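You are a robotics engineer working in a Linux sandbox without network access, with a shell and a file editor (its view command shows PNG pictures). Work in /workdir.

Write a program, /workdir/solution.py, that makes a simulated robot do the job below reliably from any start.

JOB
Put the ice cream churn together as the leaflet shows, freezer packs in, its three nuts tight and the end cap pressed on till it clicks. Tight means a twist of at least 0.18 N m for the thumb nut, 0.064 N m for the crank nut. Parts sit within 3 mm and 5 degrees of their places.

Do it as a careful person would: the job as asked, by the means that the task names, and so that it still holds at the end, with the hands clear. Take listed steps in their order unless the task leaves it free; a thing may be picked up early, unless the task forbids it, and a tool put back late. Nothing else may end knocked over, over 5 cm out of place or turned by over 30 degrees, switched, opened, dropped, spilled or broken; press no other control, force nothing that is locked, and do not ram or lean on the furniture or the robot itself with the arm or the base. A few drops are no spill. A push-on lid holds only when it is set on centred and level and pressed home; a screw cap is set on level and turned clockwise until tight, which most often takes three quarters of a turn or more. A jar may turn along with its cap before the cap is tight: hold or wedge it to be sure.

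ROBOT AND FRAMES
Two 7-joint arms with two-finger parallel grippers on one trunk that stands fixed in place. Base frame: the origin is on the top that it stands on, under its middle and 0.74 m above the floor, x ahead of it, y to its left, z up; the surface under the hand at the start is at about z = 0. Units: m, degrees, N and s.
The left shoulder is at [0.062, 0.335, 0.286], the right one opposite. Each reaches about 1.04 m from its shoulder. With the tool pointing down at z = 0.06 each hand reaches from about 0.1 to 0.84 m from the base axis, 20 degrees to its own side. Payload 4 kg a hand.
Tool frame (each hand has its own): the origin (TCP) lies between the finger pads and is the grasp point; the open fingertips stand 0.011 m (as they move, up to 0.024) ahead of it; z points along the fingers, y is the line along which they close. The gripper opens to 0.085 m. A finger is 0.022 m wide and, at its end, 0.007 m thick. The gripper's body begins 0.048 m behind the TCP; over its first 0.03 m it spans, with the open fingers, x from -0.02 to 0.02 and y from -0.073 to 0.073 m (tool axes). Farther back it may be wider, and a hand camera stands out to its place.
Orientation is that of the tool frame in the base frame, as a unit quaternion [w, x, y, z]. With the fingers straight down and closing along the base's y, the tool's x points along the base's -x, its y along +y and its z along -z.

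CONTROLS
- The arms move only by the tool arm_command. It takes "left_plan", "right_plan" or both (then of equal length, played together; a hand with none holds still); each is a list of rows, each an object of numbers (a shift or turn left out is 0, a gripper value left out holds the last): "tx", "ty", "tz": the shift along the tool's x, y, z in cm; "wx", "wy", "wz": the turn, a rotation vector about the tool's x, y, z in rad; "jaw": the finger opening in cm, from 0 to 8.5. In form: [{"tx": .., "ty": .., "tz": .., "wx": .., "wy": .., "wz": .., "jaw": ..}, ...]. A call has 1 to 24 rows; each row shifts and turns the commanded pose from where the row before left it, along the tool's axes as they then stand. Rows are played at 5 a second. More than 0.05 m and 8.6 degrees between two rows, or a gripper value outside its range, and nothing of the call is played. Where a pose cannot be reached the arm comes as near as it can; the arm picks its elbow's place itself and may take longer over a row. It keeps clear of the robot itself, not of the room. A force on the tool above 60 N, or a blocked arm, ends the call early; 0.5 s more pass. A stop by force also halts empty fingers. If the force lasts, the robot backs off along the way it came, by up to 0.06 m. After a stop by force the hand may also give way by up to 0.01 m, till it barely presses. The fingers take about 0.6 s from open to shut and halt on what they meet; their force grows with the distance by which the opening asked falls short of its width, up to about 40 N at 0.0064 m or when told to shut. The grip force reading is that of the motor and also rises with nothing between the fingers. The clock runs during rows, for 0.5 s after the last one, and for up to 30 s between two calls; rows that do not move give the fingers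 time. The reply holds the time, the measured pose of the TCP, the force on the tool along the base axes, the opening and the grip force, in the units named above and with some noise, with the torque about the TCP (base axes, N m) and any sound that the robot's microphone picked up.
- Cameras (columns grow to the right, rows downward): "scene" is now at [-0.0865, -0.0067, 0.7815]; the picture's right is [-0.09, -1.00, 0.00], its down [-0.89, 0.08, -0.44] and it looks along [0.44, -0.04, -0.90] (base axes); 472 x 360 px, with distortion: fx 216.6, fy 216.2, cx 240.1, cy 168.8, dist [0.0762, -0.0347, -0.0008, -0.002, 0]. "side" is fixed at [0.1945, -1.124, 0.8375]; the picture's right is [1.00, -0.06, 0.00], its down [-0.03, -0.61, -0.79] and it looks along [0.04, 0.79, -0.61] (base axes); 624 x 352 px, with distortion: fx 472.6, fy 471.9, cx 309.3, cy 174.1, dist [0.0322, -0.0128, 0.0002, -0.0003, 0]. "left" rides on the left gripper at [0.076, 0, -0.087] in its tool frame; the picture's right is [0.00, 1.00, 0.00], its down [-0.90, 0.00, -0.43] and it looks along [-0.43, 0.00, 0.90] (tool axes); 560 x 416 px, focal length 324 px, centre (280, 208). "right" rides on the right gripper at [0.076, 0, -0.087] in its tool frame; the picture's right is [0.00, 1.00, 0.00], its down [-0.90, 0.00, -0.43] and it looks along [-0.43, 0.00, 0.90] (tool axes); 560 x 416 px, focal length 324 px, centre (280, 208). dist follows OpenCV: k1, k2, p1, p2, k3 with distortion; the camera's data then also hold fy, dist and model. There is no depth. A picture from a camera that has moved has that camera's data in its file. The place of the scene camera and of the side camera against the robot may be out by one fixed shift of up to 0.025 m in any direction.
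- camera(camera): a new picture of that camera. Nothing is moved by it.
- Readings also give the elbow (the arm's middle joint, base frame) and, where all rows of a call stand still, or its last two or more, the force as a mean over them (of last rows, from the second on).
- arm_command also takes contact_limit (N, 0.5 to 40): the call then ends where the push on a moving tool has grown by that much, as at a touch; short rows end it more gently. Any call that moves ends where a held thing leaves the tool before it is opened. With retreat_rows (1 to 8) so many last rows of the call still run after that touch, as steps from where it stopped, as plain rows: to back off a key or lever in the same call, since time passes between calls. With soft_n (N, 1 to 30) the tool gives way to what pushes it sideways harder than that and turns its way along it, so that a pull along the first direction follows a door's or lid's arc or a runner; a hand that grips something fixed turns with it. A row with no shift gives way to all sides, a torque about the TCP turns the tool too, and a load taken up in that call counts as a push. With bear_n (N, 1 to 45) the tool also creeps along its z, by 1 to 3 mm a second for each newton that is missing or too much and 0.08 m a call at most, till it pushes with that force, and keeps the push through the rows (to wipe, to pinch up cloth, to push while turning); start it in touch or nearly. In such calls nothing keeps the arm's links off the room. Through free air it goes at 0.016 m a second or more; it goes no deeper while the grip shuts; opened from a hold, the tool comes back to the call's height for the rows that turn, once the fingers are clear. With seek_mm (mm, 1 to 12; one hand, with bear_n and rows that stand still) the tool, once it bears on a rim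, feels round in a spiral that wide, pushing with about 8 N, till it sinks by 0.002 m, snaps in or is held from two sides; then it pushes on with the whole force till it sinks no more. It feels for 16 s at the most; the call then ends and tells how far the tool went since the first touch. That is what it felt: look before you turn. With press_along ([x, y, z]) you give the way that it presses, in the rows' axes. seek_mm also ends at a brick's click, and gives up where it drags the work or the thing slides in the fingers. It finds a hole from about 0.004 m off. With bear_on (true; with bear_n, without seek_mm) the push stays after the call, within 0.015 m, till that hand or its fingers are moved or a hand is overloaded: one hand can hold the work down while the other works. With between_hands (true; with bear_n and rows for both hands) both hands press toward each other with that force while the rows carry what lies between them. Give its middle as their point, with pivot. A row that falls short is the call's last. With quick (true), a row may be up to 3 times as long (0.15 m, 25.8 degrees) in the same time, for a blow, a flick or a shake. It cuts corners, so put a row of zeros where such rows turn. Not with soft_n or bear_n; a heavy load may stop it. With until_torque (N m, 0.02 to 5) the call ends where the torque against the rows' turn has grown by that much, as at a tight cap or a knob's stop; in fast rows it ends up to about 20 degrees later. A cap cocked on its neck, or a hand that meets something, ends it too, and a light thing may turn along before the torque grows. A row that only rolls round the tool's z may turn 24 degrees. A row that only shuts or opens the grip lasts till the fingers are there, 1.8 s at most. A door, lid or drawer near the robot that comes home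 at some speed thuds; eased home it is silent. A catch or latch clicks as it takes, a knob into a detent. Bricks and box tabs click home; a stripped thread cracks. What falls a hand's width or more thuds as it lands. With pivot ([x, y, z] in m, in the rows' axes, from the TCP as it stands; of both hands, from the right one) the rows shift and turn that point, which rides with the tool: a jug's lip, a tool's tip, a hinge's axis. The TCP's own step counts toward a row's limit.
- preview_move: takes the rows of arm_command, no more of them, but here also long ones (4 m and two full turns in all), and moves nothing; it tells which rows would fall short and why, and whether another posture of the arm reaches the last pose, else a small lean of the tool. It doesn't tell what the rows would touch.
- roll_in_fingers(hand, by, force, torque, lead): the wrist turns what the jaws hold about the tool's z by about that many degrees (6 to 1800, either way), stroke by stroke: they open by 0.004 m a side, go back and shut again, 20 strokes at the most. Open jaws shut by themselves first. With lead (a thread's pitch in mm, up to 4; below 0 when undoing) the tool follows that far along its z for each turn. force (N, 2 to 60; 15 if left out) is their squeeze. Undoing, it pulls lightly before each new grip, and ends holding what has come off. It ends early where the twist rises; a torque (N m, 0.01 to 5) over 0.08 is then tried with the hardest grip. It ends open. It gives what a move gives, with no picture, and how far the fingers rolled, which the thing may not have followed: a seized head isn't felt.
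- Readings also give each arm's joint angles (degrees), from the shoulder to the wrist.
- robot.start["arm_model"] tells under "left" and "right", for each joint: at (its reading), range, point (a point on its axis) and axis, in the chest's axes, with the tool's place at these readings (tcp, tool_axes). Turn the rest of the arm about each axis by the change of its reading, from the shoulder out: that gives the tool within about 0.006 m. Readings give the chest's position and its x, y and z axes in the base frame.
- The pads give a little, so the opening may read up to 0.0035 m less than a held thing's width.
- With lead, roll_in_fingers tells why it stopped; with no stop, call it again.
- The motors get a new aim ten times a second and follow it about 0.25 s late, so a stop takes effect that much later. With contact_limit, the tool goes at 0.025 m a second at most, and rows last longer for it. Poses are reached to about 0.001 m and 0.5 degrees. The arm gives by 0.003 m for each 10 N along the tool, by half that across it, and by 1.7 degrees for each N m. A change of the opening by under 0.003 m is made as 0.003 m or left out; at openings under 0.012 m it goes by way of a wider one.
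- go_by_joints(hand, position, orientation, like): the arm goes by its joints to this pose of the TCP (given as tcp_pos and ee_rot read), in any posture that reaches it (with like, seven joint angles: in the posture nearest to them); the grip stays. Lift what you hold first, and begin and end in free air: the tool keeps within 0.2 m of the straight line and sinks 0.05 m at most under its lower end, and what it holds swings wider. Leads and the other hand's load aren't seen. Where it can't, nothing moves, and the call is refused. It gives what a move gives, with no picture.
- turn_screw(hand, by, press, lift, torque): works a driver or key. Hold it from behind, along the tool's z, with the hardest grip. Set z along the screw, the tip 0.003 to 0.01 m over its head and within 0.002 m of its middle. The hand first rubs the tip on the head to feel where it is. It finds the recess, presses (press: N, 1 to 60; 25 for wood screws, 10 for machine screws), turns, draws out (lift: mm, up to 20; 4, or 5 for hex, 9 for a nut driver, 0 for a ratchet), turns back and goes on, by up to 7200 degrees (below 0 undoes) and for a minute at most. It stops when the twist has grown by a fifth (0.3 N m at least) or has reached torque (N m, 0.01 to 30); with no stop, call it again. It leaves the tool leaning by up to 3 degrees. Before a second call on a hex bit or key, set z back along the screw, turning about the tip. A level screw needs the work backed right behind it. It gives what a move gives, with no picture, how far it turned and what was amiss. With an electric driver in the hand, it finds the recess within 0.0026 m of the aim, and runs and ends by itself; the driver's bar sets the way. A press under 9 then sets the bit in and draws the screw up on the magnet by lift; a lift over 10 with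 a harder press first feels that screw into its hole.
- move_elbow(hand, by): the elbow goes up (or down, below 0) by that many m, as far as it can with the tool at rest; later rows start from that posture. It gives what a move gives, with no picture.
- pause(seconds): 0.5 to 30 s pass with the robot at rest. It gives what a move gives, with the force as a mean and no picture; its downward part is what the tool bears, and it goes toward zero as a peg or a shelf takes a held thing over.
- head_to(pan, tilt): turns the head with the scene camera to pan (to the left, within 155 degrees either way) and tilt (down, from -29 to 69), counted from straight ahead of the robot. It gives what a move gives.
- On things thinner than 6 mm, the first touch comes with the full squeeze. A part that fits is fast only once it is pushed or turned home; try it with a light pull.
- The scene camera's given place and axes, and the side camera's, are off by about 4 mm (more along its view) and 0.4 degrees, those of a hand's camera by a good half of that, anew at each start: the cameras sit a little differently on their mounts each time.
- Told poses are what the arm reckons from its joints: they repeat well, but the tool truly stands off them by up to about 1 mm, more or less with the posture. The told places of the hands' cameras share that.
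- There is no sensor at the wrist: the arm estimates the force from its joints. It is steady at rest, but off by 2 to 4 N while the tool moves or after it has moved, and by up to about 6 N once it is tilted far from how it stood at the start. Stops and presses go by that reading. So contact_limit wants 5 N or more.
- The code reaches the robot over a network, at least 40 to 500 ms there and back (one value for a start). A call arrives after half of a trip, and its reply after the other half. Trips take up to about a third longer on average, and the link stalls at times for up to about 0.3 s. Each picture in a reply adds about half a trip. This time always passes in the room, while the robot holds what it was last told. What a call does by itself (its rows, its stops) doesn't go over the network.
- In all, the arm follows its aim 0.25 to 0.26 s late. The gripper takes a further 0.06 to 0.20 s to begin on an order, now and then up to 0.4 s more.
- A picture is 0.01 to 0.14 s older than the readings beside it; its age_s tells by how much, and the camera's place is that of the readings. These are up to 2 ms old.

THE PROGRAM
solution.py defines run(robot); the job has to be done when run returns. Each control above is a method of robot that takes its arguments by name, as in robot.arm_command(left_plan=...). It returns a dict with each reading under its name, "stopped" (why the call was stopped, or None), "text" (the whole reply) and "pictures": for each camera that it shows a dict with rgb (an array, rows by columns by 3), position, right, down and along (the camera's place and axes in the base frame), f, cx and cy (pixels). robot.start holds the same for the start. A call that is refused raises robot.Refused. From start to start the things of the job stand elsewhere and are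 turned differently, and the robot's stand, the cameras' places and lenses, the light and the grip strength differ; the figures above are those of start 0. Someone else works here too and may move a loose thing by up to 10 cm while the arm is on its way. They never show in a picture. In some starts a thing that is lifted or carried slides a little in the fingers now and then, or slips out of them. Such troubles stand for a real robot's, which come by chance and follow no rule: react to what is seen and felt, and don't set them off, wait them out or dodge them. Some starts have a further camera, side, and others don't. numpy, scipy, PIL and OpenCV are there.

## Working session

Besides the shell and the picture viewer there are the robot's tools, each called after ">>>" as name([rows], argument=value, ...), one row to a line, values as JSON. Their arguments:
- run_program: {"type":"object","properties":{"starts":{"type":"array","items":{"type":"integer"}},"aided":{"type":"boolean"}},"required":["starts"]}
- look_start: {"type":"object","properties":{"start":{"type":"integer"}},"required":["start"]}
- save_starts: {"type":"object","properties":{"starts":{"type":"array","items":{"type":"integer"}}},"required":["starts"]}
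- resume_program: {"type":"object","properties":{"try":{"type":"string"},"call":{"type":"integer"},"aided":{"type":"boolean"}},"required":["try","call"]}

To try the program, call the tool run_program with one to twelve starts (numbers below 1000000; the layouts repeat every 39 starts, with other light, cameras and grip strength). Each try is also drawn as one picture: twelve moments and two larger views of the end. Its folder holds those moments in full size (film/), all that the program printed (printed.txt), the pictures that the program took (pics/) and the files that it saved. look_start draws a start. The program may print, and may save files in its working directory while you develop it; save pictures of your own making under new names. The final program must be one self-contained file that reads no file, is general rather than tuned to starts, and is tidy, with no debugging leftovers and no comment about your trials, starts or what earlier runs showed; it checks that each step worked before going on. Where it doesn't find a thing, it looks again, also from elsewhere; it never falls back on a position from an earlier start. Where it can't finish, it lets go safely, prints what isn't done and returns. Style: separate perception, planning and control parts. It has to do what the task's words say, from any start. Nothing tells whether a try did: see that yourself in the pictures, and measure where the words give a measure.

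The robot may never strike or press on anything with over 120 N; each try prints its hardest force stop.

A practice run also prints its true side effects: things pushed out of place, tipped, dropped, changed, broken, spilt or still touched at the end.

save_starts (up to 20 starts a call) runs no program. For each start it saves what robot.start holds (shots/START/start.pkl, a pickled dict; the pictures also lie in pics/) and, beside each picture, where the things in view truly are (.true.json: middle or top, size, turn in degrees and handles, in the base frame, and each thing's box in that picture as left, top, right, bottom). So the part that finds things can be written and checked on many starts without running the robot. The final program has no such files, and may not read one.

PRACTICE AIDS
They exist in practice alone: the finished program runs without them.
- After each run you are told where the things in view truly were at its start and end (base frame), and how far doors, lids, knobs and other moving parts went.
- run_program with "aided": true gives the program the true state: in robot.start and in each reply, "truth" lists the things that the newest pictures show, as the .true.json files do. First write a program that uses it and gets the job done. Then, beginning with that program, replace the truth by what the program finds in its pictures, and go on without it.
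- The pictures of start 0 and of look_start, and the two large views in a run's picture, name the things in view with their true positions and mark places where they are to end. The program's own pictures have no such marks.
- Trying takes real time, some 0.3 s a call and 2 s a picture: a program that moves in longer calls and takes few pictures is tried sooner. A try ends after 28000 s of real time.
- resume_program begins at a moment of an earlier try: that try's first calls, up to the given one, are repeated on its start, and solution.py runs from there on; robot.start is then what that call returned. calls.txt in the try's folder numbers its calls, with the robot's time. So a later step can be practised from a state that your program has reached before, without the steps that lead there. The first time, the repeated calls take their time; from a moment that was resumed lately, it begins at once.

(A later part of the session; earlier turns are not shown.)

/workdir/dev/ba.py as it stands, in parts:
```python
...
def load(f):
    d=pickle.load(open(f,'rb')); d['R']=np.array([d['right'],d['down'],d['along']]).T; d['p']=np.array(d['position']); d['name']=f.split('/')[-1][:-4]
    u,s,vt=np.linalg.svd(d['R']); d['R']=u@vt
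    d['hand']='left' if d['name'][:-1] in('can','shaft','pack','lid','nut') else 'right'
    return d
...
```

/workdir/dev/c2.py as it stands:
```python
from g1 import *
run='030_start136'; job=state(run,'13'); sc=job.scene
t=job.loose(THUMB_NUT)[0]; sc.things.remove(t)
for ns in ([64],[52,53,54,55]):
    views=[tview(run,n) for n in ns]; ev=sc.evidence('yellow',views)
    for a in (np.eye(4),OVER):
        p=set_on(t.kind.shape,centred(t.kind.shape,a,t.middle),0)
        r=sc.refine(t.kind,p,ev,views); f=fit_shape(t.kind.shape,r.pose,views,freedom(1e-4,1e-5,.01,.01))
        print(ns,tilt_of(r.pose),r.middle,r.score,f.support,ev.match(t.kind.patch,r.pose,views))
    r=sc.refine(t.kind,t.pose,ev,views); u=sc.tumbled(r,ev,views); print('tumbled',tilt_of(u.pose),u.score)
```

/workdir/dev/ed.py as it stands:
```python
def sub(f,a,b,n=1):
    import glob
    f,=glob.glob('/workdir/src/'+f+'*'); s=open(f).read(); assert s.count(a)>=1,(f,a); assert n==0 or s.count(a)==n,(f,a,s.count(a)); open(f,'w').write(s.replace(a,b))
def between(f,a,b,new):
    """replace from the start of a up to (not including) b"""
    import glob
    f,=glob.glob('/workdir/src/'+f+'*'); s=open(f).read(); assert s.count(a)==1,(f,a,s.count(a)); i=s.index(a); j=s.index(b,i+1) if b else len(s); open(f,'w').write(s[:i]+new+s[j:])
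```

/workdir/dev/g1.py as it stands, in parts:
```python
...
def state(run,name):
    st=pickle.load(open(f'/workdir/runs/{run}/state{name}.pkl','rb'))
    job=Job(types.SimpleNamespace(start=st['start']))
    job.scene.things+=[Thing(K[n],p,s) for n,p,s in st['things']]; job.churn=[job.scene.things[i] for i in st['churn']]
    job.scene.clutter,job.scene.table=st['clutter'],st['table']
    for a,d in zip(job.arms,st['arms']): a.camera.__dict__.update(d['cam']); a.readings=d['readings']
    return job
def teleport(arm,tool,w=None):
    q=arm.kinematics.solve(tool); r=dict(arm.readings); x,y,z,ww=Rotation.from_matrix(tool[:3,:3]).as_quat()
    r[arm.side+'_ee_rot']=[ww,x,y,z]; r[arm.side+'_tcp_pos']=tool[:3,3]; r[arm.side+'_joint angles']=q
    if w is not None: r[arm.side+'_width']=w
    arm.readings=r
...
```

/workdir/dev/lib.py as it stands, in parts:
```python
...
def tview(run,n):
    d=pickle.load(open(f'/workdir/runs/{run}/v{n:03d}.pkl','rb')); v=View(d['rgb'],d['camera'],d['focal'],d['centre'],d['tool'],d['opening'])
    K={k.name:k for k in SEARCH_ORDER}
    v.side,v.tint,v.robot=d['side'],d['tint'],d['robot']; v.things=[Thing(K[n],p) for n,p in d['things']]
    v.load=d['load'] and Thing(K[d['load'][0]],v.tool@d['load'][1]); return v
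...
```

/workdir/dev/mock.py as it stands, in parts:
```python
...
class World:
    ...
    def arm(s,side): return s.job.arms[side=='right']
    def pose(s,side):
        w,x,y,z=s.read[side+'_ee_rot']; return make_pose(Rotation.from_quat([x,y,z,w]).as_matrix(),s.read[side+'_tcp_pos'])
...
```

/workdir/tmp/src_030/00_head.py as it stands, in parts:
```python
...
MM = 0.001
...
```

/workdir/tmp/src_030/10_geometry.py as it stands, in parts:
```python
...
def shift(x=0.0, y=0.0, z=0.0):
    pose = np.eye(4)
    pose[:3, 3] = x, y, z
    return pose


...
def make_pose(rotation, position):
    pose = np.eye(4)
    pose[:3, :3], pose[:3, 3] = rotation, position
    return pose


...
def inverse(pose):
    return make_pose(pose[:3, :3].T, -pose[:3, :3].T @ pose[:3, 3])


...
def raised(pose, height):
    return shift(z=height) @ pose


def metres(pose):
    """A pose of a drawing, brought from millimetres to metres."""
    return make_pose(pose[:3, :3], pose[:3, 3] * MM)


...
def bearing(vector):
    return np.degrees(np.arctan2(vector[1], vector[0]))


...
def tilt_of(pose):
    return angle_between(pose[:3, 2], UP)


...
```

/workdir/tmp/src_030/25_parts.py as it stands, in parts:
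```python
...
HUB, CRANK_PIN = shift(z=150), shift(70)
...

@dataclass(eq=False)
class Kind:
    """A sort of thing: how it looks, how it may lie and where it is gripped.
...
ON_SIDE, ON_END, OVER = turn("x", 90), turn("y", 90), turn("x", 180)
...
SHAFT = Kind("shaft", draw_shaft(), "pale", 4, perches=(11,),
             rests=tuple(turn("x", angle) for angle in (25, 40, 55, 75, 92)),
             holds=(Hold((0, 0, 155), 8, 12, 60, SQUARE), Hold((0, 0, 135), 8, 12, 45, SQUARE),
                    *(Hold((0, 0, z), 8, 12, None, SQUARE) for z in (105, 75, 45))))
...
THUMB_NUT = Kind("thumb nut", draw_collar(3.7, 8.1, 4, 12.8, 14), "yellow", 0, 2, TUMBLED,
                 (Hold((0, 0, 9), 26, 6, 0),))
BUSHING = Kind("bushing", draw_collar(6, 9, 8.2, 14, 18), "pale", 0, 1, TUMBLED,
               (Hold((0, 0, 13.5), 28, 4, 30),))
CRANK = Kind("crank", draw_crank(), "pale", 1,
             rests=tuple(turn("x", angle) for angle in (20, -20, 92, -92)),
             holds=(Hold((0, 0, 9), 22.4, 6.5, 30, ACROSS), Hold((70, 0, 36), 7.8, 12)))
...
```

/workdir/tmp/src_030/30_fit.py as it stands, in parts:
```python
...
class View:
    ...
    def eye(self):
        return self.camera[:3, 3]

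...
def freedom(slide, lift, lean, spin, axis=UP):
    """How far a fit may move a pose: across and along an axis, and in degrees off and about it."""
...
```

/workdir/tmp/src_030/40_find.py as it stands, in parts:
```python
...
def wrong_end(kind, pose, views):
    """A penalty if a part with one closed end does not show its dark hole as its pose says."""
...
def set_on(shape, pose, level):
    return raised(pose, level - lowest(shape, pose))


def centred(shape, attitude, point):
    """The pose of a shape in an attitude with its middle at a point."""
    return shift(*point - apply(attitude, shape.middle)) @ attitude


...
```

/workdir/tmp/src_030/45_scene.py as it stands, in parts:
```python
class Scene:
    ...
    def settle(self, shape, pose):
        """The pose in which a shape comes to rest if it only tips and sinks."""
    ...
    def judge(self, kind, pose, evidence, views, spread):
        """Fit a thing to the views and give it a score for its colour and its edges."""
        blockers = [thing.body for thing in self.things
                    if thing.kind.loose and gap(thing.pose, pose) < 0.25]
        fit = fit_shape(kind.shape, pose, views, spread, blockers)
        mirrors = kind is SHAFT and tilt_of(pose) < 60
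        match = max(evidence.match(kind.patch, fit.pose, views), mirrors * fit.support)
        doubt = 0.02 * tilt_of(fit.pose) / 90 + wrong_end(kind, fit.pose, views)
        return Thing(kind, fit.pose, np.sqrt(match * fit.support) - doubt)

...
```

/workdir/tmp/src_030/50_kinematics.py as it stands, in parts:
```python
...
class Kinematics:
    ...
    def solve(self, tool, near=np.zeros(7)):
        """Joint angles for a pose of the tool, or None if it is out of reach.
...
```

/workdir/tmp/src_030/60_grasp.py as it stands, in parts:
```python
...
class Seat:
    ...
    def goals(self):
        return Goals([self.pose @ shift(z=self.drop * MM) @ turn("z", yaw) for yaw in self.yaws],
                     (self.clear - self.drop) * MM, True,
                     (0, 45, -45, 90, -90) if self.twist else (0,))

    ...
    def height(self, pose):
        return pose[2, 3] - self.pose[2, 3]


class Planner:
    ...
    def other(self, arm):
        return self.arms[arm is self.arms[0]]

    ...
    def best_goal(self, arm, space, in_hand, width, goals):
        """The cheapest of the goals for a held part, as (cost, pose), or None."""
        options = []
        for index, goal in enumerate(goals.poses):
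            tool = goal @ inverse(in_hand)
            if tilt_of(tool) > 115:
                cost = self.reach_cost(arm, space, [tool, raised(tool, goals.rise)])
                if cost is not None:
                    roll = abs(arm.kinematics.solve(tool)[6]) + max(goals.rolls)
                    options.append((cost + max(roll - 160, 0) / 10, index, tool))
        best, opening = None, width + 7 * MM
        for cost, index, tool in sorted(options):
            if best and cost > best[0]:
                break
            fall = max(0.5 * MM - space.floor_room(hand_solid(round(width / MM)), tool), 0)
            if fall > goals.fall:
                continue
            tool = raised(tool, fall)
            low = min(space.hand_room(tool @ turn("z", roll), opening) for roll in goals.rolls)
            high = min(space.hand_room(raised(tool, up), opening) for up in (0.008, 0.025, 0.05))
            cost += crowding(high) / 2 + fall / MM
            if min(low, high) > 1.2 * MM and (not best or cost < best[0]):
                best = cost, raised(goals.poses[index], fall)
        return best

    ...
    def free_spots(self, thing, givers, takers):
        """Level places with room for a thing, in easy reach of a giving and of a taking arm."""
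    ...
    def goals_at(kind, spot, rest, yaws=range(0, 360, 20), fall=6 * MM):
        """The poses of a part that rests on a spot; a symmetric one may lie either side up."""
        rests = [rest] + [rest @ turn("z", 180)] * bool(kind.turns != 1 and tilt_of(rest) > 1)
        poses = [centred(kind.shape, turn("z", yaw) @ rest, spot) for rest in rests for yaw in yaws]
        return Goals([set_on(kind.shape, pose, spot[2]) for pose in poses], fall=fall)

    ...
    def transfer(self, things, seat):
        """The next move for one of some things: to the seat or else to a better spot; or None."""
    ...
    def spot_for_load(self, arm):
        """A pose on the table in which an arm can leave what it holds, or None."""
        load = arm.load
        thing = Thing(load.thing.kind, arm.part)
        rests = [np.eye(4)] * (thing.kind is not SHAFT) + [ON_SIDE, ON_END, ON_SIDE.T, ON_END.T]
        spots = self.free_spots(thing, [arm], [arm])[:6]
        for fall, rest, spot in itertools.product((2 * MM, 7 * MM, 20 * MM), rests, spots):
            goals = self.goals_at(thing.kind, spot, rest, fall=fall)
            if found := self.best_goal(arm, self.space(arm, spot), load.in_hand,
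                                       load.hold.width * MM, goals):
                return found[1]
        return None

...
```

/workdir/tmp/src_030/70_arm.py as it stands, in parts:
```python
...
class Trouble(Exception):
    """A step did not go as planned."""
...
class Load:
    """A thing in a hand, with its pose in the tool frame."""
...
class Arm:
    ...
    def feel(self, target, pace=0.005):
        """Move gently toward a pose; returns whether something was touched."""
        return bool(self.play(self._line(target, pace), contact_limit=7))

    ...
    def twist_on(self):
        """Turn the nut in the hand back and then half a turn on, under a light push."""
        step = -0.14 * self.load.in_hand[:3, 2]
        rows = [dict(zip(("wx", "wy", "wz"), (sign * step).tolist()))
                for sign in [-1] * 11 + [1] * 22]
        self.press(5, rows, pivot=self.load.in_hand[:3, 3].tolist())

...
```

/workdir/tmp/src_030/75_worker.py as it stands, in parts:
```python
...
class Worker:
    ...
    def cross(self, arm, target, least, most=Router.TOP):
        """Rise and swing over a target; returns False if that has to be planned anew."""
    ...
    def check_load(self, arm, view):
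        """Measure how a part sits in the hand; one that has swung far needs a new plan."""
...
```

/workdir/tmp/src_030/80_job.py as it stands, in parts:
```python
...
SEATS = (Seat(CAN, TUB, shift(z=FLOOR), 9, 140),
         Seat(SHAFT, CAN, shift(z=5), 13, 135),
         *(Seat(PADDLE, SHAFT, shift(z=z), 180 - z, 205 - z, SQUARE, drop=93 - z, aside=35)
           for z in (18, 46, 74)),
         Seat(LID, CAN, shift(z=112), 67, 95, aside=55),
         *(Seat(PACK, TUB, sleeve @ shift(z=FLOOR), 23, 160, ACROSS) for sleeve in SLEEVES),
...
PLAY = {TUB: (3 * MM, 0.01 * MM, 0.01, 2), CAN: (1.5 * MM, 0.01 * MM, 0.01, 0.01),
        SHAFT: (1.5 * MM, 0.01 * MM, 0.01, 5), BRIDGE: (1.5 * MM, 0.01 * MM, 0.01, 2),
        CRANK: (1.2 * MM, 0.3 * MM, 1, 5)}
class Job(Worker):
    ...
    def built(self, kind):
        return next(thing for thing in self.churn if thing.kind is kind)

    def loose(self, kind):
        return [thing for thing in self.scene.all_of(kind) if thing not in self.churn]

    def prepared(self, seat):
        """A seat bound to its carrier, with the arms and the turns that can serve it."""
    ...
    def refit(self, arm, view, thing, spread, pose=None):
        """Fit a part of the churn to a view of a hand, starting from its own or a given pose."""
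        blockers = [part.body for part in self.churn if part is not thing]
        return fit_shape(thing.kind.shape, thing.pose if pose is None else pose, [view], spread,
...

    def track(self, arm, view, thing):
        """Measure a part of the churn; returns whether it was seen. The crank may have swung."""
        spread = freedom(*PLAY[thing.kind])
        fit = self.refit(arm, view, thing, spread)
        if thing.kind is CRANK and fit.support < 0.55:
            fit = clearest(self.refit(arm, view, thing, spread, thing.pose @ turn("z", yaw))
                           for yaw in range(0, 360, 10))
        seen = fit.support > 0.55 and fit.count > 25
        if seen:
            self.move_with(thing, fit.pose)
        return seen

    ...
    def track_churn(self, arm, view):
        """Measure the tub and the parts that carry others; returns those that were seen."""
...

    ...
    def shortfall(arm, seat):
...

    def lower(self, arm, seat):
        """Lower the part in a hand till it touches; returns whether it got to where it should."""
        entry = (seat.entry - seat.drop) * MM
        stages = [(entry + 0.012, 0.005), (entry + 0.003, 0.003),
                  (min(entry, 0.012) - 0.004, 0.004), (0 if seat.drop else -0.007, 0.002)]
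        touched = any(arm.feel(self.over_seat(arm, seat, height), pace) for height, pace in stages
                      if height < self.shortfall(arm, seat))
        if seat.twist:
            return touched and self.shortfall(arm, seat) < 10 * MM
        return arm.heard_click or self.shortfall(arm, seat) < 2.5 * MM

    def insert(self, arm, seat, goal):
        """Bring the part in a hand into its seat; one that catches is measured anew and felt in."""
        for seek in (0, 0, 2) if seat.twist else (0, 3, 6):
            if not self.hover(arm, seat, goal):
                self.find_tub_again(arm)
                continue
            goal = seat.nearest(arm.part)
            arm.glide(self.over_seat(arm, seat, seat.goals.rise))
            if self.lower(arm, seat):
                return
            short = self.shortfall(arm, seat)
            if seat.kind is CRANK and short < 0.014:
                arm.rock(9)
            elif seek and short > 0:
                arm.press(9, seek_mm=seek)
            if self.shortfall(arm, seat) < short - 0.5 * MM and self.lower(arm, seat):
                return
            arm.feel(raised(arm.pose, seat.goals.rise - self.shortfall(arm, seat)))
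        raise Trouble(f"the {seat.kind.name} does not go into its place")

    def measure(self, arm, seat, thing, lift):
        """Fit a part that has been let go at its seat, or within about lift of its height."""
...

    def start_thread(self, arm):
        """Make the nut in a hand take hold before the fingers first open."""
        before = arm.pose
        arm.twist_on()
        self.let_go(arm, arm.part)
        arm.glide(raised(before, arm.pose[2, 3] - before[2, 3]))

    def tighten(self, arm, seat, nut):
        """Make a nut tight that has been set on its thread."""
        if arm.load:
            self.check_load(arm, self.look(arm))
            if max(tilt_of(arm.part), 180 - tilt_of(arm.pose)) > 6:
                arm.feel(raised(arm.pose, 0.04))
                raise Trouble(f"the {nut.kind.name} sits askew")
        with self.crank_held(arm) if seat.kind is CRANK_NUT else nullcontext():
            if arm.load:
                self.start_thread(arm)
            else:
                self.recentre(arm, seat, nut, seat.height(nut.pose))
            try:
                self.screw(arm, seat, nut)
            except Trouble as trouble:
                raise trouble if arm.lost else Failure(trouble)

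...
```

```bash
cd /workdir/dev; export OMP_NUM_THREADS=1 OPENBLAS_NUM_THREADS=1; python - <<'E'
from ed import *
sub('40','''@dataclass(eq=False)
class Thing:''','''def doubt(kind, pose, views):
    """What speaks against a pose; a collar neck up also shows all lines of an upright one."""
    neck_up = kind in (THUMB_NUT, BUSHING) and tilt_of(pose) > 150
    return (-0.02 if neck_up else 0.02 * tilt_of(pose) / 90) + wrong_end(kind, pose, views)


@dataclass(eq=False)
class Thing:''')
sub('45','''        doubt = 0.02 * tilt_of(fit.pose) / 90 + wrong_end(kind, fit.pose, views)
        return Thing(kind, fit.pose, np.sqrt(match * fit.support) - doubt)''','''        return Thing(kind, fit.pose, np.sqrt(match * fit.support) - doubt(kind, fit.pose, views))''')
sub('60','''                    roll = abs(arm.kinematics.solve(tool)[6]) + max(goals.rolls)
                    options.append((cost + max(roll - 160, 0) / 10, index, tool))''','''                    roll = abs(arm.kinematics.solve(tool)[6]) + max(goals.rolls)
                    flat_view = goals.final * max(120 - tilt_of(tool @ arm.camera.mount), 0)
                    options.append((cost + max(roll - 160, 0) / 10 + flat_view / 2, index, tool))''')
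between('60','''        rests = [np.eye(4)] * (thing.kind is not SHAFT) + [ON_SIDE, ON_END, ON_SIDE.T''','''            goals = self.goals_at(thing.kind, spot, rest, fall=fall)''','''        rests = [np.eye(4)] * (thing.kind is not SHAFT) + [ON_SIDE, ON_END, ON_SIDE.T, ON_END.T]
        as_held = make_pose((OVER @ load.in_hand)[:3, :3], 0)
        ways = [*itertools.product((2 * MM, 7 * MM, 20 * MM), rests), (20 * MM, as_held)]
        for (fall, rest), spot in itertools.product(ways, self.free_spots(thing, [arm], [arm])[:6]):
''')
sub('80','''        spread = freedom(*PLAY[thing.kind])
        fit = self.refit(arm, view, thing, spread)''','''        spread = freedom(*PLAY[thing.kind])
        spread[:3, 3:] = np.cross(spread[3:, 3:].T, thing.middle - thing.pose[:3, 3]).T
        fit = self.refit(arm, view, thing, spread)''')
sub('80','(0 if seat.drop else -0.007, 0.002)]','(0 if seat.drop else -0.009, 0.002)]')
sub('80','''        if seat.twist:
            return touched and self.shortfall(arm, seat) < 10 * MM
        return arm.heard_click or self.shortfall(arm, seat) < 2.5 * MM
''','''        if seat.twist:
            return touched and self.shortfall(arm, seat) < 10 * MM
        beside = self.shortfall(arm, seat) < -7 * MM and not seat.drop
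        return arm.heard_click or self.shortfall(arm, seat) < 2.5 * MM and not beside
''')
sub('80','if seat.kind is CRANK and short < 0.014:','if seat.kind is CRANK and 0 < short < 0.014:')
sub('80','''    def start_thread(self, arm):
        """Make the nut in a hand take hold before the fingers first open."""
        before = arm.pose
        arm.twist_on()
''','''    def start_thread(self, arm, seat):
        """Make the nut in a hand take hold before the fingers first open."""
        before = arm.pose
        arm.twist_on()
        if self.shortfall(arm, seat) > 7 * MM:
            arm.feel(raised(arm.pose, 0.04))
            raise Trouble(f"the {seat.kind.name} does not take hold")
''')
sub('80','self.start_thread(arm)','self.start_thread(arm, seat)')
E
grep -B3 -A6 "lower True short -1[67]" ../runs/0[23]*/log.txt ../runs/019*/log.txt | grep -v refit | cut -c1-170
cat > c3.py <<'E'
from g1 import *
for run,st,ns in (('030_start124','16',[75,76,78]),('027_start147','16',[85]),('027_start155','16',[101]),('030_start117','16',[76]),('030_start126','16',[91]),('030_start141','16',[78])):
    job=state(run,st)
    for n in ns:
        v=tview(run,n); arm=job.arms[v.side=='right']; teleport(arm,v.tool,v.opening); teleport(job.other(arm),job.other(arm).parking)
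        arm.load=v.load and Load(v.load,v.load.kind.holds[0],inverse(v.tool)@v.load.pose)
        c=job.built(CRANK); b=c.pose; seen=job.track_churn(arm,v); pin=metres(CRANK_PIN@shift(z=60))
        print(run,n,c in seen,((c.pose-b)[:3,3]/MM).round(1),((c.pose@pin-b@pin)[:3,3]/MM).round(1),bearing(c.pose[:3,0])-bearing(b[:3,0]),job.refit(arm,v,c,freedom(1e-5,1e-5,.01,.01)).support)
E
python c3.py; python c2.py
```

```text
../runs/026_start104/log.txt-  lower False short 58.2 [-0.3 0.5 58.2][0.1 -0.1 0.1]
../runs/026_start104/log.txt-  # 138 arm_ r {'bear_n': 9, 'seek_mm': 6} F [0.1 -0.5 4.1]  the right tool went since the first touch: [0.0013, -0.0007, -0.0727]|stopped in
../runs/026_start104/log.txt-  press 9 False [1.6 -0.8 -74.9][-0.3 -0.4 -0.1] [0.5 -0.7 3.5]
../runs/026_start104/log.txt:  lower True short -16.8 [1.7 -0.6 -16.8][-0.3 -0.5 0.1]
../runs/026_start104/log.txt-  measure v30 paddle [1.6 -0.7 -0.2][-0.4 -1.5 0.5] sup 0.671 279
../runs/026_start104/log.txt-== step 6 lid call 142 t 312 real 518 rss 209
../runs/026_start104/log.txt-  plan right [269.1 146.4 19.0] pitch 0 hold 0 cost 0.584 final 1.3s
--
../runs/027_start134/log.txt-  lower False short 53.9 [0.1 -0.5 53.9][-0.2 -0.2 -0.1]
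../runs/027_start134/log.txt-  # 132 arm_ l {'bear_n': 9, 'seek_mm': 3} F [0.8 -1.3 1.2]  the left tool went since the first touch: [0.0006, -0.0011, -0.0624]|stopped in 
../runs/027_start134/log.txt-  press 9 False [0.5 -1.4 -70.9][-0.1 -0.1 0.3] [1.1 -1.0 -1.3]
../runs/027_start134/log.txt:  lower True short -17 [0.6 -2.1 -17.0][-0.3 -0.3 0.1]
../runs/027_start134/log.txt-  measure v30 paddle [0.8 -1.7 -0.6][-1.0 -0.6 -0.2] sup 0.601 301
../runs/027_start134/log.txt-== step 6 lid call 136 t 263 real 415 rss 205
../runs/027_start134/log.txt-  plan right [252.1 368.7 19.0] pitch 10 hold 0 cost 2.4 final 0.3s
030_start124 75 True [0.9 1.9 0.2] [-1.8 -1.1 -1.4] -3.207827277322167 0.5730847418839073
030_start124 76 True [-0.5 -0.5 -0.3] [21.7 15.9 -1.9] 22.981678979314303 0.5548106404609845
030_start124 78 True [ 1.  -0.7  0. ] [-1.5 -3.1  0.4] -2.7751460491942908 0.5806031683212766
027_start147 85 True [ 0.8 -0.2  0. ] [ 1.1 -0.2 -0.3] -0.3240000736538775 0.8392470163182353
027_start155 101 True [1.4 0.8 0. ] [ 1.8  0.4 -0.2] -0.6355757616868871 0.8133265245938806
030_start117 76 True [ 0.9 -0.2 -0. ] [ 1.   0.1 -0.3] 0.14933507125850198 0.6796249892220263
030_start126 91 True [ 0.8 -0.2  0. ] [ 0.6  0.3 -0.1] 0.46313228552511987 0.7535041697836351
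030_start141 78 True [-1.1  1.3 -0. ] [-1.1  1.  -0.2] -0.03557855688748646 0.7090748833135687
[64] 7.461121983925388e-05 [0.5046 0.1363 0.007 ] 0.8313809446102907 0.6911048890580438 0.9074467193593495
[64] 179.71946711573153 [0.5061 0.1362 0.0069] 0.8822013741662984 0.7724945201034887 0.908369235195277
tumbled 179.70321635952186 0.8878348462331342
[52, 53, 54, 55] 5.839462231918397e-05 [0.507  0.1367 0.007 ] 0.8216470771149736 0.6893655613731681 0.9023809915756289
[52, 53, 54, 55] 179.69632195326335 [0.5076 0.1358 0.007 ] 0.8662718677568157 0.7454112748145972 0.8977234633105228
tumbled 179.76435449786194 0.8625902211516945
```

```bash
cd /workdir/dev; python - <<'E'
from ed import *
between('80','''        """A part that is seen to stand off its seat counts as loose again."""''','''    def persist''','''        """A part that stands off its seat counts as loose again, one that is not there as lost."""
        fit = self.measure(arm, seat, thing, 3 * MM)
        if fit.count <= 60:
            return
        if fit.support < 0.42 and not seat.drop:
            self.scene.things.remove(thing)
            arm.lost = self.churn.pop()
            raise Trouble(f"the {thing.kind.name} is not in its place")
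        if fit.support > 0.65 and not seat.fastened and seat.height(fit.pose) > 4 * MM:
            self.churn.pop().pose = fit.pose
            raise Trouble(f"the {thing.kind.name} is not down in its place")

''')
E
cd ..; for r in runs/0{19,26,27,30}_*; do awk -v r=${r#runs/} '/^== step/{st=$3} /slipped out/{print r, st, substr(prev,1,60), substr($0,10,50); f=1} f&&/found|nowhere|measure/{print "      ->", substr($0,1,90); f=0} {prev=$0}' $r/log.txt; done; sed -n 1,200p dev/mock.py | head -150
```

```text
019_start86 11   # 239 arm_ r {} F [2.6 0.9 0.5]  heard: thud|stopped in ro  239 v45 the bridge slipped out of the fingers
      ->   found v49 bridge [336.4 -202.2 22.0] tilt 7.95e-05 0.79
019_start88 2   # 58 go_b r {} F [-0.9 0.1 -0.9]  heard: thud|stopped (rig  58 v17 the shaft slipped out of the fingers
      ->   measure v18 shaft [2.9 3.3 0.5][1.7 -2.7 -0.4] sup 0.494 130
019_start89 10   # 226 arm_ r {} F [1.8 1.6 -1.8]  stopped in row 6 (right   226 v42 the freezer pack slipped out of the finge
      ->   found v46 freezer pack [347.6 274.9 14.4] tilt 88.4 0.829
019_start89 14   # 417 go_b l {} F [0.6 -0.1 -1.3]  heard: thud|stopped (le  417 v83 the bushing slipped out of the fingers
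      ->   TROUBLE 492 v115 the bushing is nowhere to be seen
019_start91 10   # 233 arm_ r {} F [-2.8 -0.8 0.0]  heard: thud|stopped in   233 v42 the freezer pack slipped out of the finge
      ->   found v46 freezer pack [477.2 30.0 26.9] tilt 89.9 0.726
019_start92 12   # 301 arm_ l {} F [1.0 -0.2 2.5]  stopped in row 5 (left h  301 v52 the thumb nut slipped out of the fingers
      ->   found v56 thumb nut [348.8 402.4 20.7] tilt 89.7 0.774
019_start93 18   # 617 arm_ r {} F [2.0 -0.5 -2.5]  heard: thud|stopped in   617 v112 the end cap slipped out of the fingers
      ->   found v115 end cap [218.8 -103.1 17.1] tilt 22.5 0.624
026_start100 6   # 136 arm_ r {} F [0.3 -1.1 -1.2]  stopped in row 6 (right  136 v28 the lid slipped out of the fingers
      ->   found v32 lid [244.8 261.6 19.0] tilt 4.98e-06 0.904
026_start100 12   # 316 go_b l {} F [0.2 0.1 0.8]  stopped (left hand): the   316 v55 the thumb nut slipped out of the fingers
      ->   found v59 thumb nut [360.3 333.7 15.0] tilt 1.97e-05 0.88
026_start100 12   # 335 go_b l {} F [-0.2 0.0 1.8]  stopped (left hand): the  335 v60 the thumb nut slipped out of the fingers
      ->   found v64 thumb nut [380.9 268.9 20.9] tilt 90.7 0.762
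026_start109 9   # 211 arm_ l {} F [0.4 -1.0 0.3]  stopped in row 6 (left h  211 v40 the freezer pack slipped out of the finge
      ->   found v44 freezer pack [450.3 244.8 62.8] tilt 0.000182 0.673
026_start109 10   # 253 arm_ l {} F [-0.2 2.9 -0.2]  stopped in row 5 (left   253 v48 the freezer pack slipped out of the finge
      ->   found v52 freezer pack [548.6 424.7 10.0] tilt 90.1 0.803
026_start109 10   # 291 go_b l {} F [1.1 0.6 1.9]  heard: thud|stopped (left  291 v55 the freezer pack slipped out of the finge
      ->   found v59 freezer pack [560.0 306.6 54.8] tilt 6.69e-05 0.696
026_start109 10   # 309 arm_ l {} F [1.2 -0.2 0.1]  stopped in row 4 (left h  309 v60 the freezer pack slipped out of the finge
      ->   found v64 freezer pack [615.0 224.4 26.7] tilt 90.3 0.786
026_start109 13   # 478 arm_ l {} F [2.4 -0.2 1.3]  stopped in row 5 (left h  478 v90 the thumb nut slipped out of the fingers
      ->   found v94 thumb nut [373.6 304.0 20.9] tilt 90.2 0.777
027_start127 10   # 245 arm_ l {} F [0.4 0.7 -0.8]  stopped in row 4 (left h  245 v44 the freezer pack slipped out of the finge
      ->   found v48 freezer pack [550.9 325.0 54.8] tilt 0.000126 0.665
027_start127 11   # 285 arm_ l {} F [0.2 0.2 -0.2]  stopped in row 6 (left h  285 v52 the bridge slipped out of the fingers
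      ->   TROUBLE 355 v83 the bridge is nowhere to be seen
027_start145 12   # 303 go_b r {} F [-0.1 -0.7 5.1]  heard: thud|stopped (ri  303 v52 the thumb nut slipped out of the fingers
      ->   found v54 thumb nut [81.6 145.7 7.0] tilt 0.000104 0.855
027_start155 10   # 263 arm_ r {} F [-1.5 0.0 0.1]  heard: thud|stopped in r  263 v51 the freezer pack slipped out of the finge
      ->   found v55 freezer pack [449.4 14.2 27.0] tilt 90.2 0.736
027_start155 16   # 509 arm_ r {} F [0.4 0.8 -1.3]  stopped in row 4 (right   509 v94 the crank grip slipped out of the fingers
      ->   found v98 crank grip [536.4 -501.9 11.7] tilt 90.7 0.702
030_start124 17   # 462 arm_ l {} F [-0.8 0.0 1.2]  stopped in row 4 (left h  462 v79 the crank nut slipped out of the fingers
      ->   TROUBLE 536 v111 the crank nut is nowhere to be seen
030_start126 8   # 197 arm_ r {} F [-0.3 -1.4 0.4]  stopped in row 4 (right  197 v38 the freezer pack slipped out of the finge
      ->   found v42 freezer pack [280.9 148.4 62.8] tilt 0.000199 0.506
030_start126 10   # 255 arm_ r {} F [-0.8 -0.7 1.6]  stopped in row 6 (right  255 v49 the freezer pack slipped out of the finge
      ->   found v53 freezer pack [454.6 29.0 10.1] tilt 90 0.786
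030_start135 6   # 140 arm_ r {} F [-0.1 1.1 -2.6]  stopped in row 5 (right  140 v29 the lid slipped out of the fingers
      ->   found v33 lid [265.8 165.1 19.0] tilt 3.41e-05 0.891
030_start135 15   # 390 arm_ r {} F [-2.2 1.5 -2.3]  stopped in row 4 (right  390 v75 the crank slipped out of the fingers
      ->   found v78 crank [297.2 -454.4 40.0] tilt 7.14e-05 0.827
030_start139 10   # 237 arm_ l {} F [1.1 -0.5 1.8]  stopped in row 4 (left h  237 v43 the freezer pack slipped out of the finge
      ->   found v47 freezer pack [405.0 32.0 10.2] tilt 89.7 0.743
# kinematic mock with perfect perception: mock.py [-v] [-pSLIP] [-sSEED] [-kNAME] starts
from lib import *
import types,traceback,os
K={k.name:k for k in SEARCH_ORDER}; SC=pickle.load(open('/workdir/tmp/scenes.pkl','rb'))
OPT={a[1]:a[2:] for a in sys.argv[1:] if a[0]=='-'}; V='v' in OPT; PS=float(OPT.get('p',0)); SEED=int(OPT.get('s',0))
W=None
def say(*a):
    W.log.append(' '.join(map(str,a)))
    if V: print('   ',*a)
def f3(p): return str(np.round(np.array(p)*1000).astype(int))
class World:
    class Refused(Exception): pass
    def __init__(s,n):
        s.n=n; s.start=SC[n]['start']; s.read={k:v for k,v in s.start.items() if k not in('pictures','arm_model')}; s.read['stopped']=None; s.read['text']=''
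        s.things=[Thing(K[k],p.copy()) for k,p,_ in SC[n]['things']]; s.held={}; s.rng=np.random.default_rng(n+1000*SEED); s.log=[]; s.slip=None; s.hits={}; s.calls=0; s.free=None; s.drops=[]; s.dropped=None
        if 'n' in OPT:
            for t in s.things:
                tilted=tilt_of(t.pose)>2; c=t.middle
                t.pose=shift(*c+s.rng.normal(0,1,3)*[0.001,0.001,0.0007*tilted])@nudge(np.r_[0,0,0,np.radians(s.rng.normal(0,1,3)*[.8*tilted,.8*tilted,.7*(t.kind.loose)])])@shift(*-c)@t.pose
    def arm(s,side): return s.job.arms[side=='right']
    def pose(s,side):
        w,x,y,z=s.read[side+'_ee_rot']; return make_pose(Rotation.from_quat([x,y,z,w]).as_matrix(),s.read[side+'_tcp_pos'])
    def put(s,side,tool,q):
        x,y,z,w=Rotation.from_matrix(tool[:3,:3]).as_quat(); s.read=dict(s.read); s.read.update({side+'_ee_rot':[w,x,y,z],side+'_tcp_pos':tool[:3,3].copy(),side+'_joint angles':q})
        if side in s.held: t,ih=s.held[side]; t.pose=tool@ih
    def audit(s,side,tools,what):
        held=s.held.get(side,(None,))[0]; op=s.read[side+'_width']
        for t in s.things:
            if t is held or t is s.free: continue
            near=[T for T in tools if np.linalg.norm(T[:3,3]-t.middle)<0.3+t.kind.shape.radius]
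            if not near: continue
            pts=apply(t.pose,t.kind.shape.coarse); pts=pts[pts[:,2]>0.009]
            d=min(hand_solid(round(op/MM)).distance(T,pts) for T in near)
            if held and what=='swing': d=min(d,min(part_solid(held.kind).distance(T@s.held[side][1],pts) for T in near))
            if d<-0.0025: say('HIT',what,side,t.kind.name,round(d*1000)); s.hits[t.kind.name]=d
    def drop(s,side):
        t,_=s.held.pop(side); sc=s.job.scene; rests=list(t.kind.rests)
        if t.kind is PACK: rests=rests[:3]
        if t.kind is SHAFT: rests=rests[-1:]
        if t.kind in(PADDLE,LID): rests=rests[:1]
        for k in range(300):
            rest=rests[s.rng.integers(len(rests))]; c=t.middle*[1,1,0]+np.r_[s.rng.normal(0,0.03+k/3000,2),0]
            pose=shift(*c)@turn('z',s.rng.uniform(0,360))@shift(*-apply(rest,t.kind.shape.middle))@rest
            pose=sc.settle(t.kind.shape,set_on(t.kind.shape,pose,0.008)); 
            pts=np.concatenate([apply(o.pose,o.kind.shape.coarse) for o in s.things if o is not t]+MAST+[a.hulls()[0] for a in s.job.arms]+[scattered(c) for c in sc.clutter]); pts=pts[pts[:,2]>0.009]
            inside=any(part_solid(o.kind).distance(o.pose,apply(pose,t.kind.shape.coarse))<0 for o in s.things if o is not t and o.kind not in BOARDS) or any(Solid([c]).distance(np.eye(4),apply(pose,t.kind.shape.coarse))<0 for c in sc.clutter+MAST[:1]+[a.hulls()[0] for a in s.job.arms])
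            if not inside and sc.on_table(c,0.03) and part_solid(t.kind).distance(pose,pts)>0.001 and hand_solid(round(s.read[side+'_width']/MM)).distance(s.pose(side),apply(pose,t.kind.shape.coarse))>0: break
        t.pose=pose; s.slip=None; s.dropped=t; s.read[side+'_width']=0.0; say('DROP',t.kind.name,f3(t.middle),round(tilt_of(pose))); s.drops.append(round(tilt_of(pose)))
        return dict(s.read,stopped='the held thing left the tool')
    def jaw(s,side,w):
        s.read=dict(s.read); T=s.pose(side); op=s.read[side+'_width']
        if w>op: s.held.pop(side,None)
        elif side not in s.held:
            for t in s.things:
                if not t.kind.loose or gap(t.pose,T)>0.3 or (t.kind is CRANK and t in s.built): continue
                p=apply(inverse(T)@t.pose,t.kind.shape.fine); tip=fingertip(op)
                p=p[(abs(p[:,0])<0.011)&(abs(p[:,1])<op/2)&(p[:,2]<tip)&(p[:,2]>tip-0.038)]
                if len(p) and 2*abs(p[:,1]).max()>w:
                    if s.pick is None or gap(s.pick.part,t.pose)>0.002: say('HIT jaw closes on',t.kind.name); s.hits['jaw']=1
                    else:
                        w=(s.pick.hold.width-0.4)*MM
                        if s.pick.hold is not None and t not in s.built: s.held[side]=(t,inverse(T)@t.pose); s.slip=side if s.rng.random()<PS*(len(s.drops)<1) else None
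                        break
        else: w=op
        s.read[side+'_width']=w
    def arm_command(s,left_plan=None,right_plan=None,**o):
        side='left' if left_plan else 'right'; kin=s.arm(side).kinematics; s.calls+=1; tools=[]; stopped=None
        for row in left_plan or right_plan:
            if 'jaw' in row: s.jaw(side,row['jaw']/100)
            step=np.array([row.get(k,0) for k in('tx','ty','tz','wx','wy','wz')])/[100,100,100,1,1,1]
            if not step.any(): tools.append(s.pose(side)); continue
            T=s.pose(side)@nudge(step); q=kin.solve(T,np.array(s.read[side+'_joint angles']))
            if q is None: q=kin.solve(T)
            if q is None: say('ROW OUT OF RANGE',f3(T[:3,3])); q=s.read[side+'_joint angles']; s.hits['range']=1
            s.put(side,T,q); tools.append(T)
            if s.slip==side and side in s.held and T[2,3]>0.07 and s.rng.random()<0.5: return s.drop(side)
        if not s.inserting: s.audit(side,tools[::2]+tools[-1:],'row')
        return dict(s.read)
    def go_by_joints(s,hand,like,**o):
        kin=s.arm(hand).kinematics; s.calls+=1
        s.audit(hand,[kin.forward(q)[2] for q in joint_path(np.array(s.read[hand+'_joint angles']),np.array(like))[::2]],'swing')
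        if s.slip==hand and hand in s.held: return s.drop(hand)
        s.put(hand,kin.forward(np.array(like))[2],np.array(like)); return dict(s.read)
def wrapm(cls,name):
    def deco(f):
        old=getattr(cls,name); setattr(cls,name,lambda self,*a,**k:f(old,self,*a,**k))
    return deco
def sees(v,p):
    l=apply(inverse(v.camera),p); return l[2]>0.05 and abs(l[0]/l[2])<0.8 and abs(l[1]/l[2])<0.6
def unknown(scene,kind): return [t for t in W.things if t.kind is kind and all(gap(t.pose,o.pose)>0.002 for o in scene.all_of(kind))]
Worker.look=lambda self,arm:types.SimpleNamespace(tool=arm.pose,camera=arm.pose@arm.camera.mount,opening=arm.opening)
Worker.check_load=lambda self,arm,view:None
def find(self,kind,views,near=None,reach=0.13):
    c=[t for t in unknown(self,kind) if any(sees(v,t.middle) for v in views) and (near is None or np.linalg.norm((t.middle-near)[:2])<reach)]
    return Thing(kind,c[0].pose.copy(),0.8) if c else None
Scene.find=find
def update(self,thing,views,reach=0.13):
    if not sees(views[0],thing.middle): say('NOT IN VIEW',thing.kind.name); W.hits['view']=1
    t=min((t for t in W.things if t.kind is thing.kind),key=lambda t:gap(t.pose,thing.pose))
    if gap(t.pose,thing.pose)>reach: return False
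    thing.pose=t.pose.copy(); return True
Scene.update=update
Job.refit=lambda self,arm,view,thing,spread,pose=None:types.SimpleNamespace(pose=thing.pose if pose is None else pose,support=0.8,count=100)
def lower(self,arm,seat):
    W.inserting=True; W.slip=None; arm.glide(self.over_seat(arm,seat,0)); W.inserting=False; return True
Job.lower=lower
def screw(self,arm,seat,nut): arm.set_jaw(0.034)
Job.screw=screw
def press(self,force,rows=None,**o): self.heard_click=True
import lib; lib.colour_share=lambda *a:1
Arm.press=press
@wrapm(Worker,'close_on')
def _(old,self,pick):
    W.pick=pick; W.free=min(W.things,key=lambda t:gap(t.pose,pick.part))
    try: old(self,pick)
    finally: W.pick=W.free=None
@wrapm(Worker,'let_go')
def _(old,self,arm,pose):
    t=W.held[arm.side][0]; old(self,arm,pose); t.pose=pose.copy()
@wrapm(Planner,'transfer')
def _(old,self,things,seat):
    t0=time.process_time(); t=old(self,things,seat); dt=time.process_time()-t0; W.slow=max(W.slow,dt)
    say('plan',*([t.pick.arm.side,f3(t.thing.middle),'tilt',round(tilt_of(t.thing.pose)),'pitch',t.pick.pitch,'hold',t.pick.hold and t.thing.kind.holds.index(t.pick.hold),f'cost {t.cost:.1f}','final' if t.goals.final else f'to {f3(t.goal[:3,3])} tilt {tilt_of(t.goal):.0f}'] if t else ['NONE']),f'{dt:.1f}s'); return t
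@wrapm(Worker,'put_down')
def _(old,self,arm,goal): W.relays+=1; old(self,arm,goal)
@wrapm(Worker,'push')
def _(old,self,tr):
    t=W.free=min(W.things,key=lambda t:gap(t.pose,tr.thing.pose)); t.pose=self.scene.settle(t.kind.shape,tr.goal); W.pushing=True; say('DROP push',f3(tr.goal[:3,3]-tr.thing.pose[:3,3]))
    if t.kind is BRIDGE: t.pose=self.scene.settle(t.kind.shape,raised(levelled(t.pose),0.01))
    try: return old(self,tr)
    finally: W.free=None
_i=Exception.__init__
def _t(self,*a): _i(self,*a); say('TROUBLE',*a)
Trouble.__init__=_t
def make(n):
    global W
    W=World(n); W.pick=None; W.inserting=False; W.built=[]; W.slow=0; W.relays=0; job=W.job=Job(W)
    job.scene.things+=[Thing(t.kind,t.pose.copy(),0.8) for t in W.things]; job.scene.clutter,job.scene.table=SC[n]['clutter'],SC[n]['table']; job.churn=job.scene.all_of(TUB)
    for a in job.arms: W.put(a.side,a.parking,a.parking_joints); a.camera.tint=0
    for a in job.arms: a.readings=dict(W.read)
    return job
def force(job,seat):
    seat=replace(seat,parent=job.built(seat.carrier)); W.held.clear()
    loose=[t for t in W.things if t.kind is seat.kind and t not in W.built]; t=W.dropped if W.dropped in loose else max(loose,key=lambda t:tilt_of(t.pose))
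    t.pose=seat.place(np.eye(4)); th=Thing(t.kind,t.pose.copy()); job.churn.append(th)
    job.scene.things[:]=job.churn+[Thing(o.kind,o.pose.copy()) for o in W.things if all(gap(o.pose,c.pose)>1e-6 or o.kind is not c.kind for c in job.churn)]
    for a in job.arms: a.load=a.lost=None; W.put(a.side,a.parking,a.parking_joints)
    for a in job.arms: a.readings=dict(W.read)
def trial(n):
    job=make(n); t0=time.process_time(); bad=0
```

```bash
cd /workdir/dev; export OMP_NUM_THREADS=1 OPENBLAS_NUM_THREADS=1; ls ../tmp/scenes.pkl; (timeout 500 python mock.py -v 7 19 30 38 > ../tmp/mA.txt 2>&1 &) ; cat > c4.py <<'E'
from g1 import *
run='030_start136'; job=state(run,'13'); sc=job.scene
t=job.loose(THUMB_NUT)[0]; t.pose=set_on(t.kind.shape,centred(t.kind.shape,OVER,t.middle),0)
seat=job.prepared(SEATS[len(job.churn)-1])
for i in range(4):
    tr=job.planner.transfer([t],seat); print(tr.pick.arm.side,tr.pick.pitch,tr.pick.hold is not None,tr.goals.final,tr.goal[:3,3],tilt_of(tr.goal),tr.cost)
    if tr.goals.final: break
    t.pose=sc.settle(t.kind.shape,tr.goal)
v=tview(run,65); arm=job.arms[1]; teleport(arm,v.tool,v.opening); sc.things.remove(t)
arm.load=Load(v.load,v.load.kind.holds[0],inverse(v.tool)@v.load.pose)
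try: job.check_load(arm,v)
except Trouble as e: print(e)
g=job.planner.spot_for_load(arm); print(g[:3,3],tilt_of(g))
E
python c4.py; sleep 200; grep -A4 "crank grip" ../tmp/mA.txt | head -60; tail -3 ../tmp/mA.txt
```

```text
../tmp/scenes.pkl
right -128 True False [ 0.5135 -0.2261  0.014 ] 90.0 16.148023529009183
right 60 True False [ 0.51 -0.22  0.  ] 0.0 8.906382223587068
right 0 True True [0.211  0.2771 0.1573] 0.0035731882669134997 1.2308229780043476
the thumb nut sits askew in the hand
[0.13   0.1801 0.0142] 179.0321964562579
== crank grip
    plan left [ 339 -350   12] tilt 89 pitch 52 hold 0 cost 8.0 final 0.4s
    plan left [ 339 -350   12] tilt 89 pitch 52 hold 0 cost 7.7 final 0.4s
== crank nut
    plan left [ 223 -298   17] tilt 0 pitch 0 hold 0 cost 0.8 final 0.2s
--
== crank grip
    plan right [499 -95  11] tilt 90 pitch 75 hold 1 cost 7.5 to [489 -93  12] tilt 90 6.2s
    plan right [499 -95  11] tilt 90 pitch 75 hold 1 cost 6.6 to [489 -93  12] tilt 90 5.6s
    plan right [ 510 -100   12] tilt 90 pitch 60 hold 0 cost 13.9 final 2.4s
    plan right [ 510 -100   12] tilt 90 pitch 60 hold 0 cost 13.9 final 2.3s
    plan left [550 420  10] tilt 90 pitch 60 hold 4 cost 10.4 to [550 420  -1] tilt 0 1.7s
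    plan left [550 420  55] tilt 0 pitch 0 hold 0 cost 2.4 final 1.0s
    plan left [550 420  55] tilt 0 pitch 0 hold 0 cost 1.6
```

```bash
cd /workdir/dev; sleep 100; grep -A7 "== crank grip" ../tmp/mA.txt | head -60; grep -v "^ \|^==" ../tmp/mA.txt; pgrep -f mock.py
```

```text
== crank grip
    plan left [ 339 -350   12] tilt 89 pitch 52 hold 0 cost 8.0 final 0.4s
    plan left [ 339 -350   12] tilt 89 pitch 52 hold 0 cost 7.7 final 0.4s
== crank nut
    plan left [ 223 -298   17] tilt 0 pitch 0 hold 0 cost 0.8 final 0.2s
    plan left [ 223 -298   17] tilt 0 pitch 0 hold 0 cost 0.5 final 0.2s
== end cap
    plan left [ 282 -280   15] tilt 0 pitch 0 hold 0 cost 0.7 final 0.3s
--
== crank grip
    plan right [499 -95  11] tilt 90 pitch 75 hold 1 cost 7.5 to [489 -93  12] tilt 90 6.2s
    plan right [499 -95  11] tilt 90 pitch 75 hold 1 cost 6.6 to [489 -93  12] tilt 90 5.6s
    plan right [ 510 -100   12] tilt 90 pitch 60 hold 0 cost 13.9 final 2.4s
    plan right [ 510 -100   12] tilt 90 pitch 60 hold 0 cost 13.9 final 2.3s
== crank nut
    plan left [ 307 -128   17] tilt 0 pitch 0 hold 0 cost 1.1 final 0.2s
    plan left [ 307 -128   17] tilt 0 pitch 0 hold 0 cost 0.4 final 0.2s
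--
== crank grip
    plan right [ 531 -443   12] tilt 91 pitch 75 hold 2 cost 7.4 to [ 548 -426   12] tilt 90 2.6s
    plan right [ 531 -443   12] tilt 91 pitch 75 hold 2 cost 6.6 to [ 519 -420   12] tilt 90 3.0s
    plan right [ 530 -440   12] tilt 90 pitch 60 hold 0 cost 8.3 final 0.2s
    plan right [ 530 -440   12] tilt 90 pitch 52 hold 0 cost 8.2 final 0.2s
== crank nut
    plan left [ 191 -452   17] tilt 0 pitch 20 hold 0 cost 5.0 to [ 150 -200    0] tilt 0 1.0s
    plan left [ 191 -452   17] tilt 0 pitch 20 hold 0 cost 2.7 to [ 150 -200    0] tilt 0 1.0s
--
== crank grip
    plan right [ 530 -472   12] tilt 90 pitch 75 hold 2 cost 7.3 to [ 515 -463   12] tilt 90 2.5s
    plan right [ 530 -472   12] tilt 90 pitch 75 hold 2 cost 6.6 to [ 523 -501   12] tilt 90 3.3s
    plan right [ 530 -480   12] tilt 90 pitch 60 hold 0 cost 7.8 final 0.2s
    plan right [ 530 -480   12] tilt 90 pitch 60 hold 0 cost 7.7 final 0.2s
== crank nut
    plan right [ 196 -478   13] tilt 21 pitch 0 hold 0 cost 1.9 final 0.2s
    plan right [ 196 -478   13] tilt 21 pitch 0 hold 0 cost 1.4 final 0.2s
fails 0 of 4 runs; cpu [43, 56, 66, 49]
```

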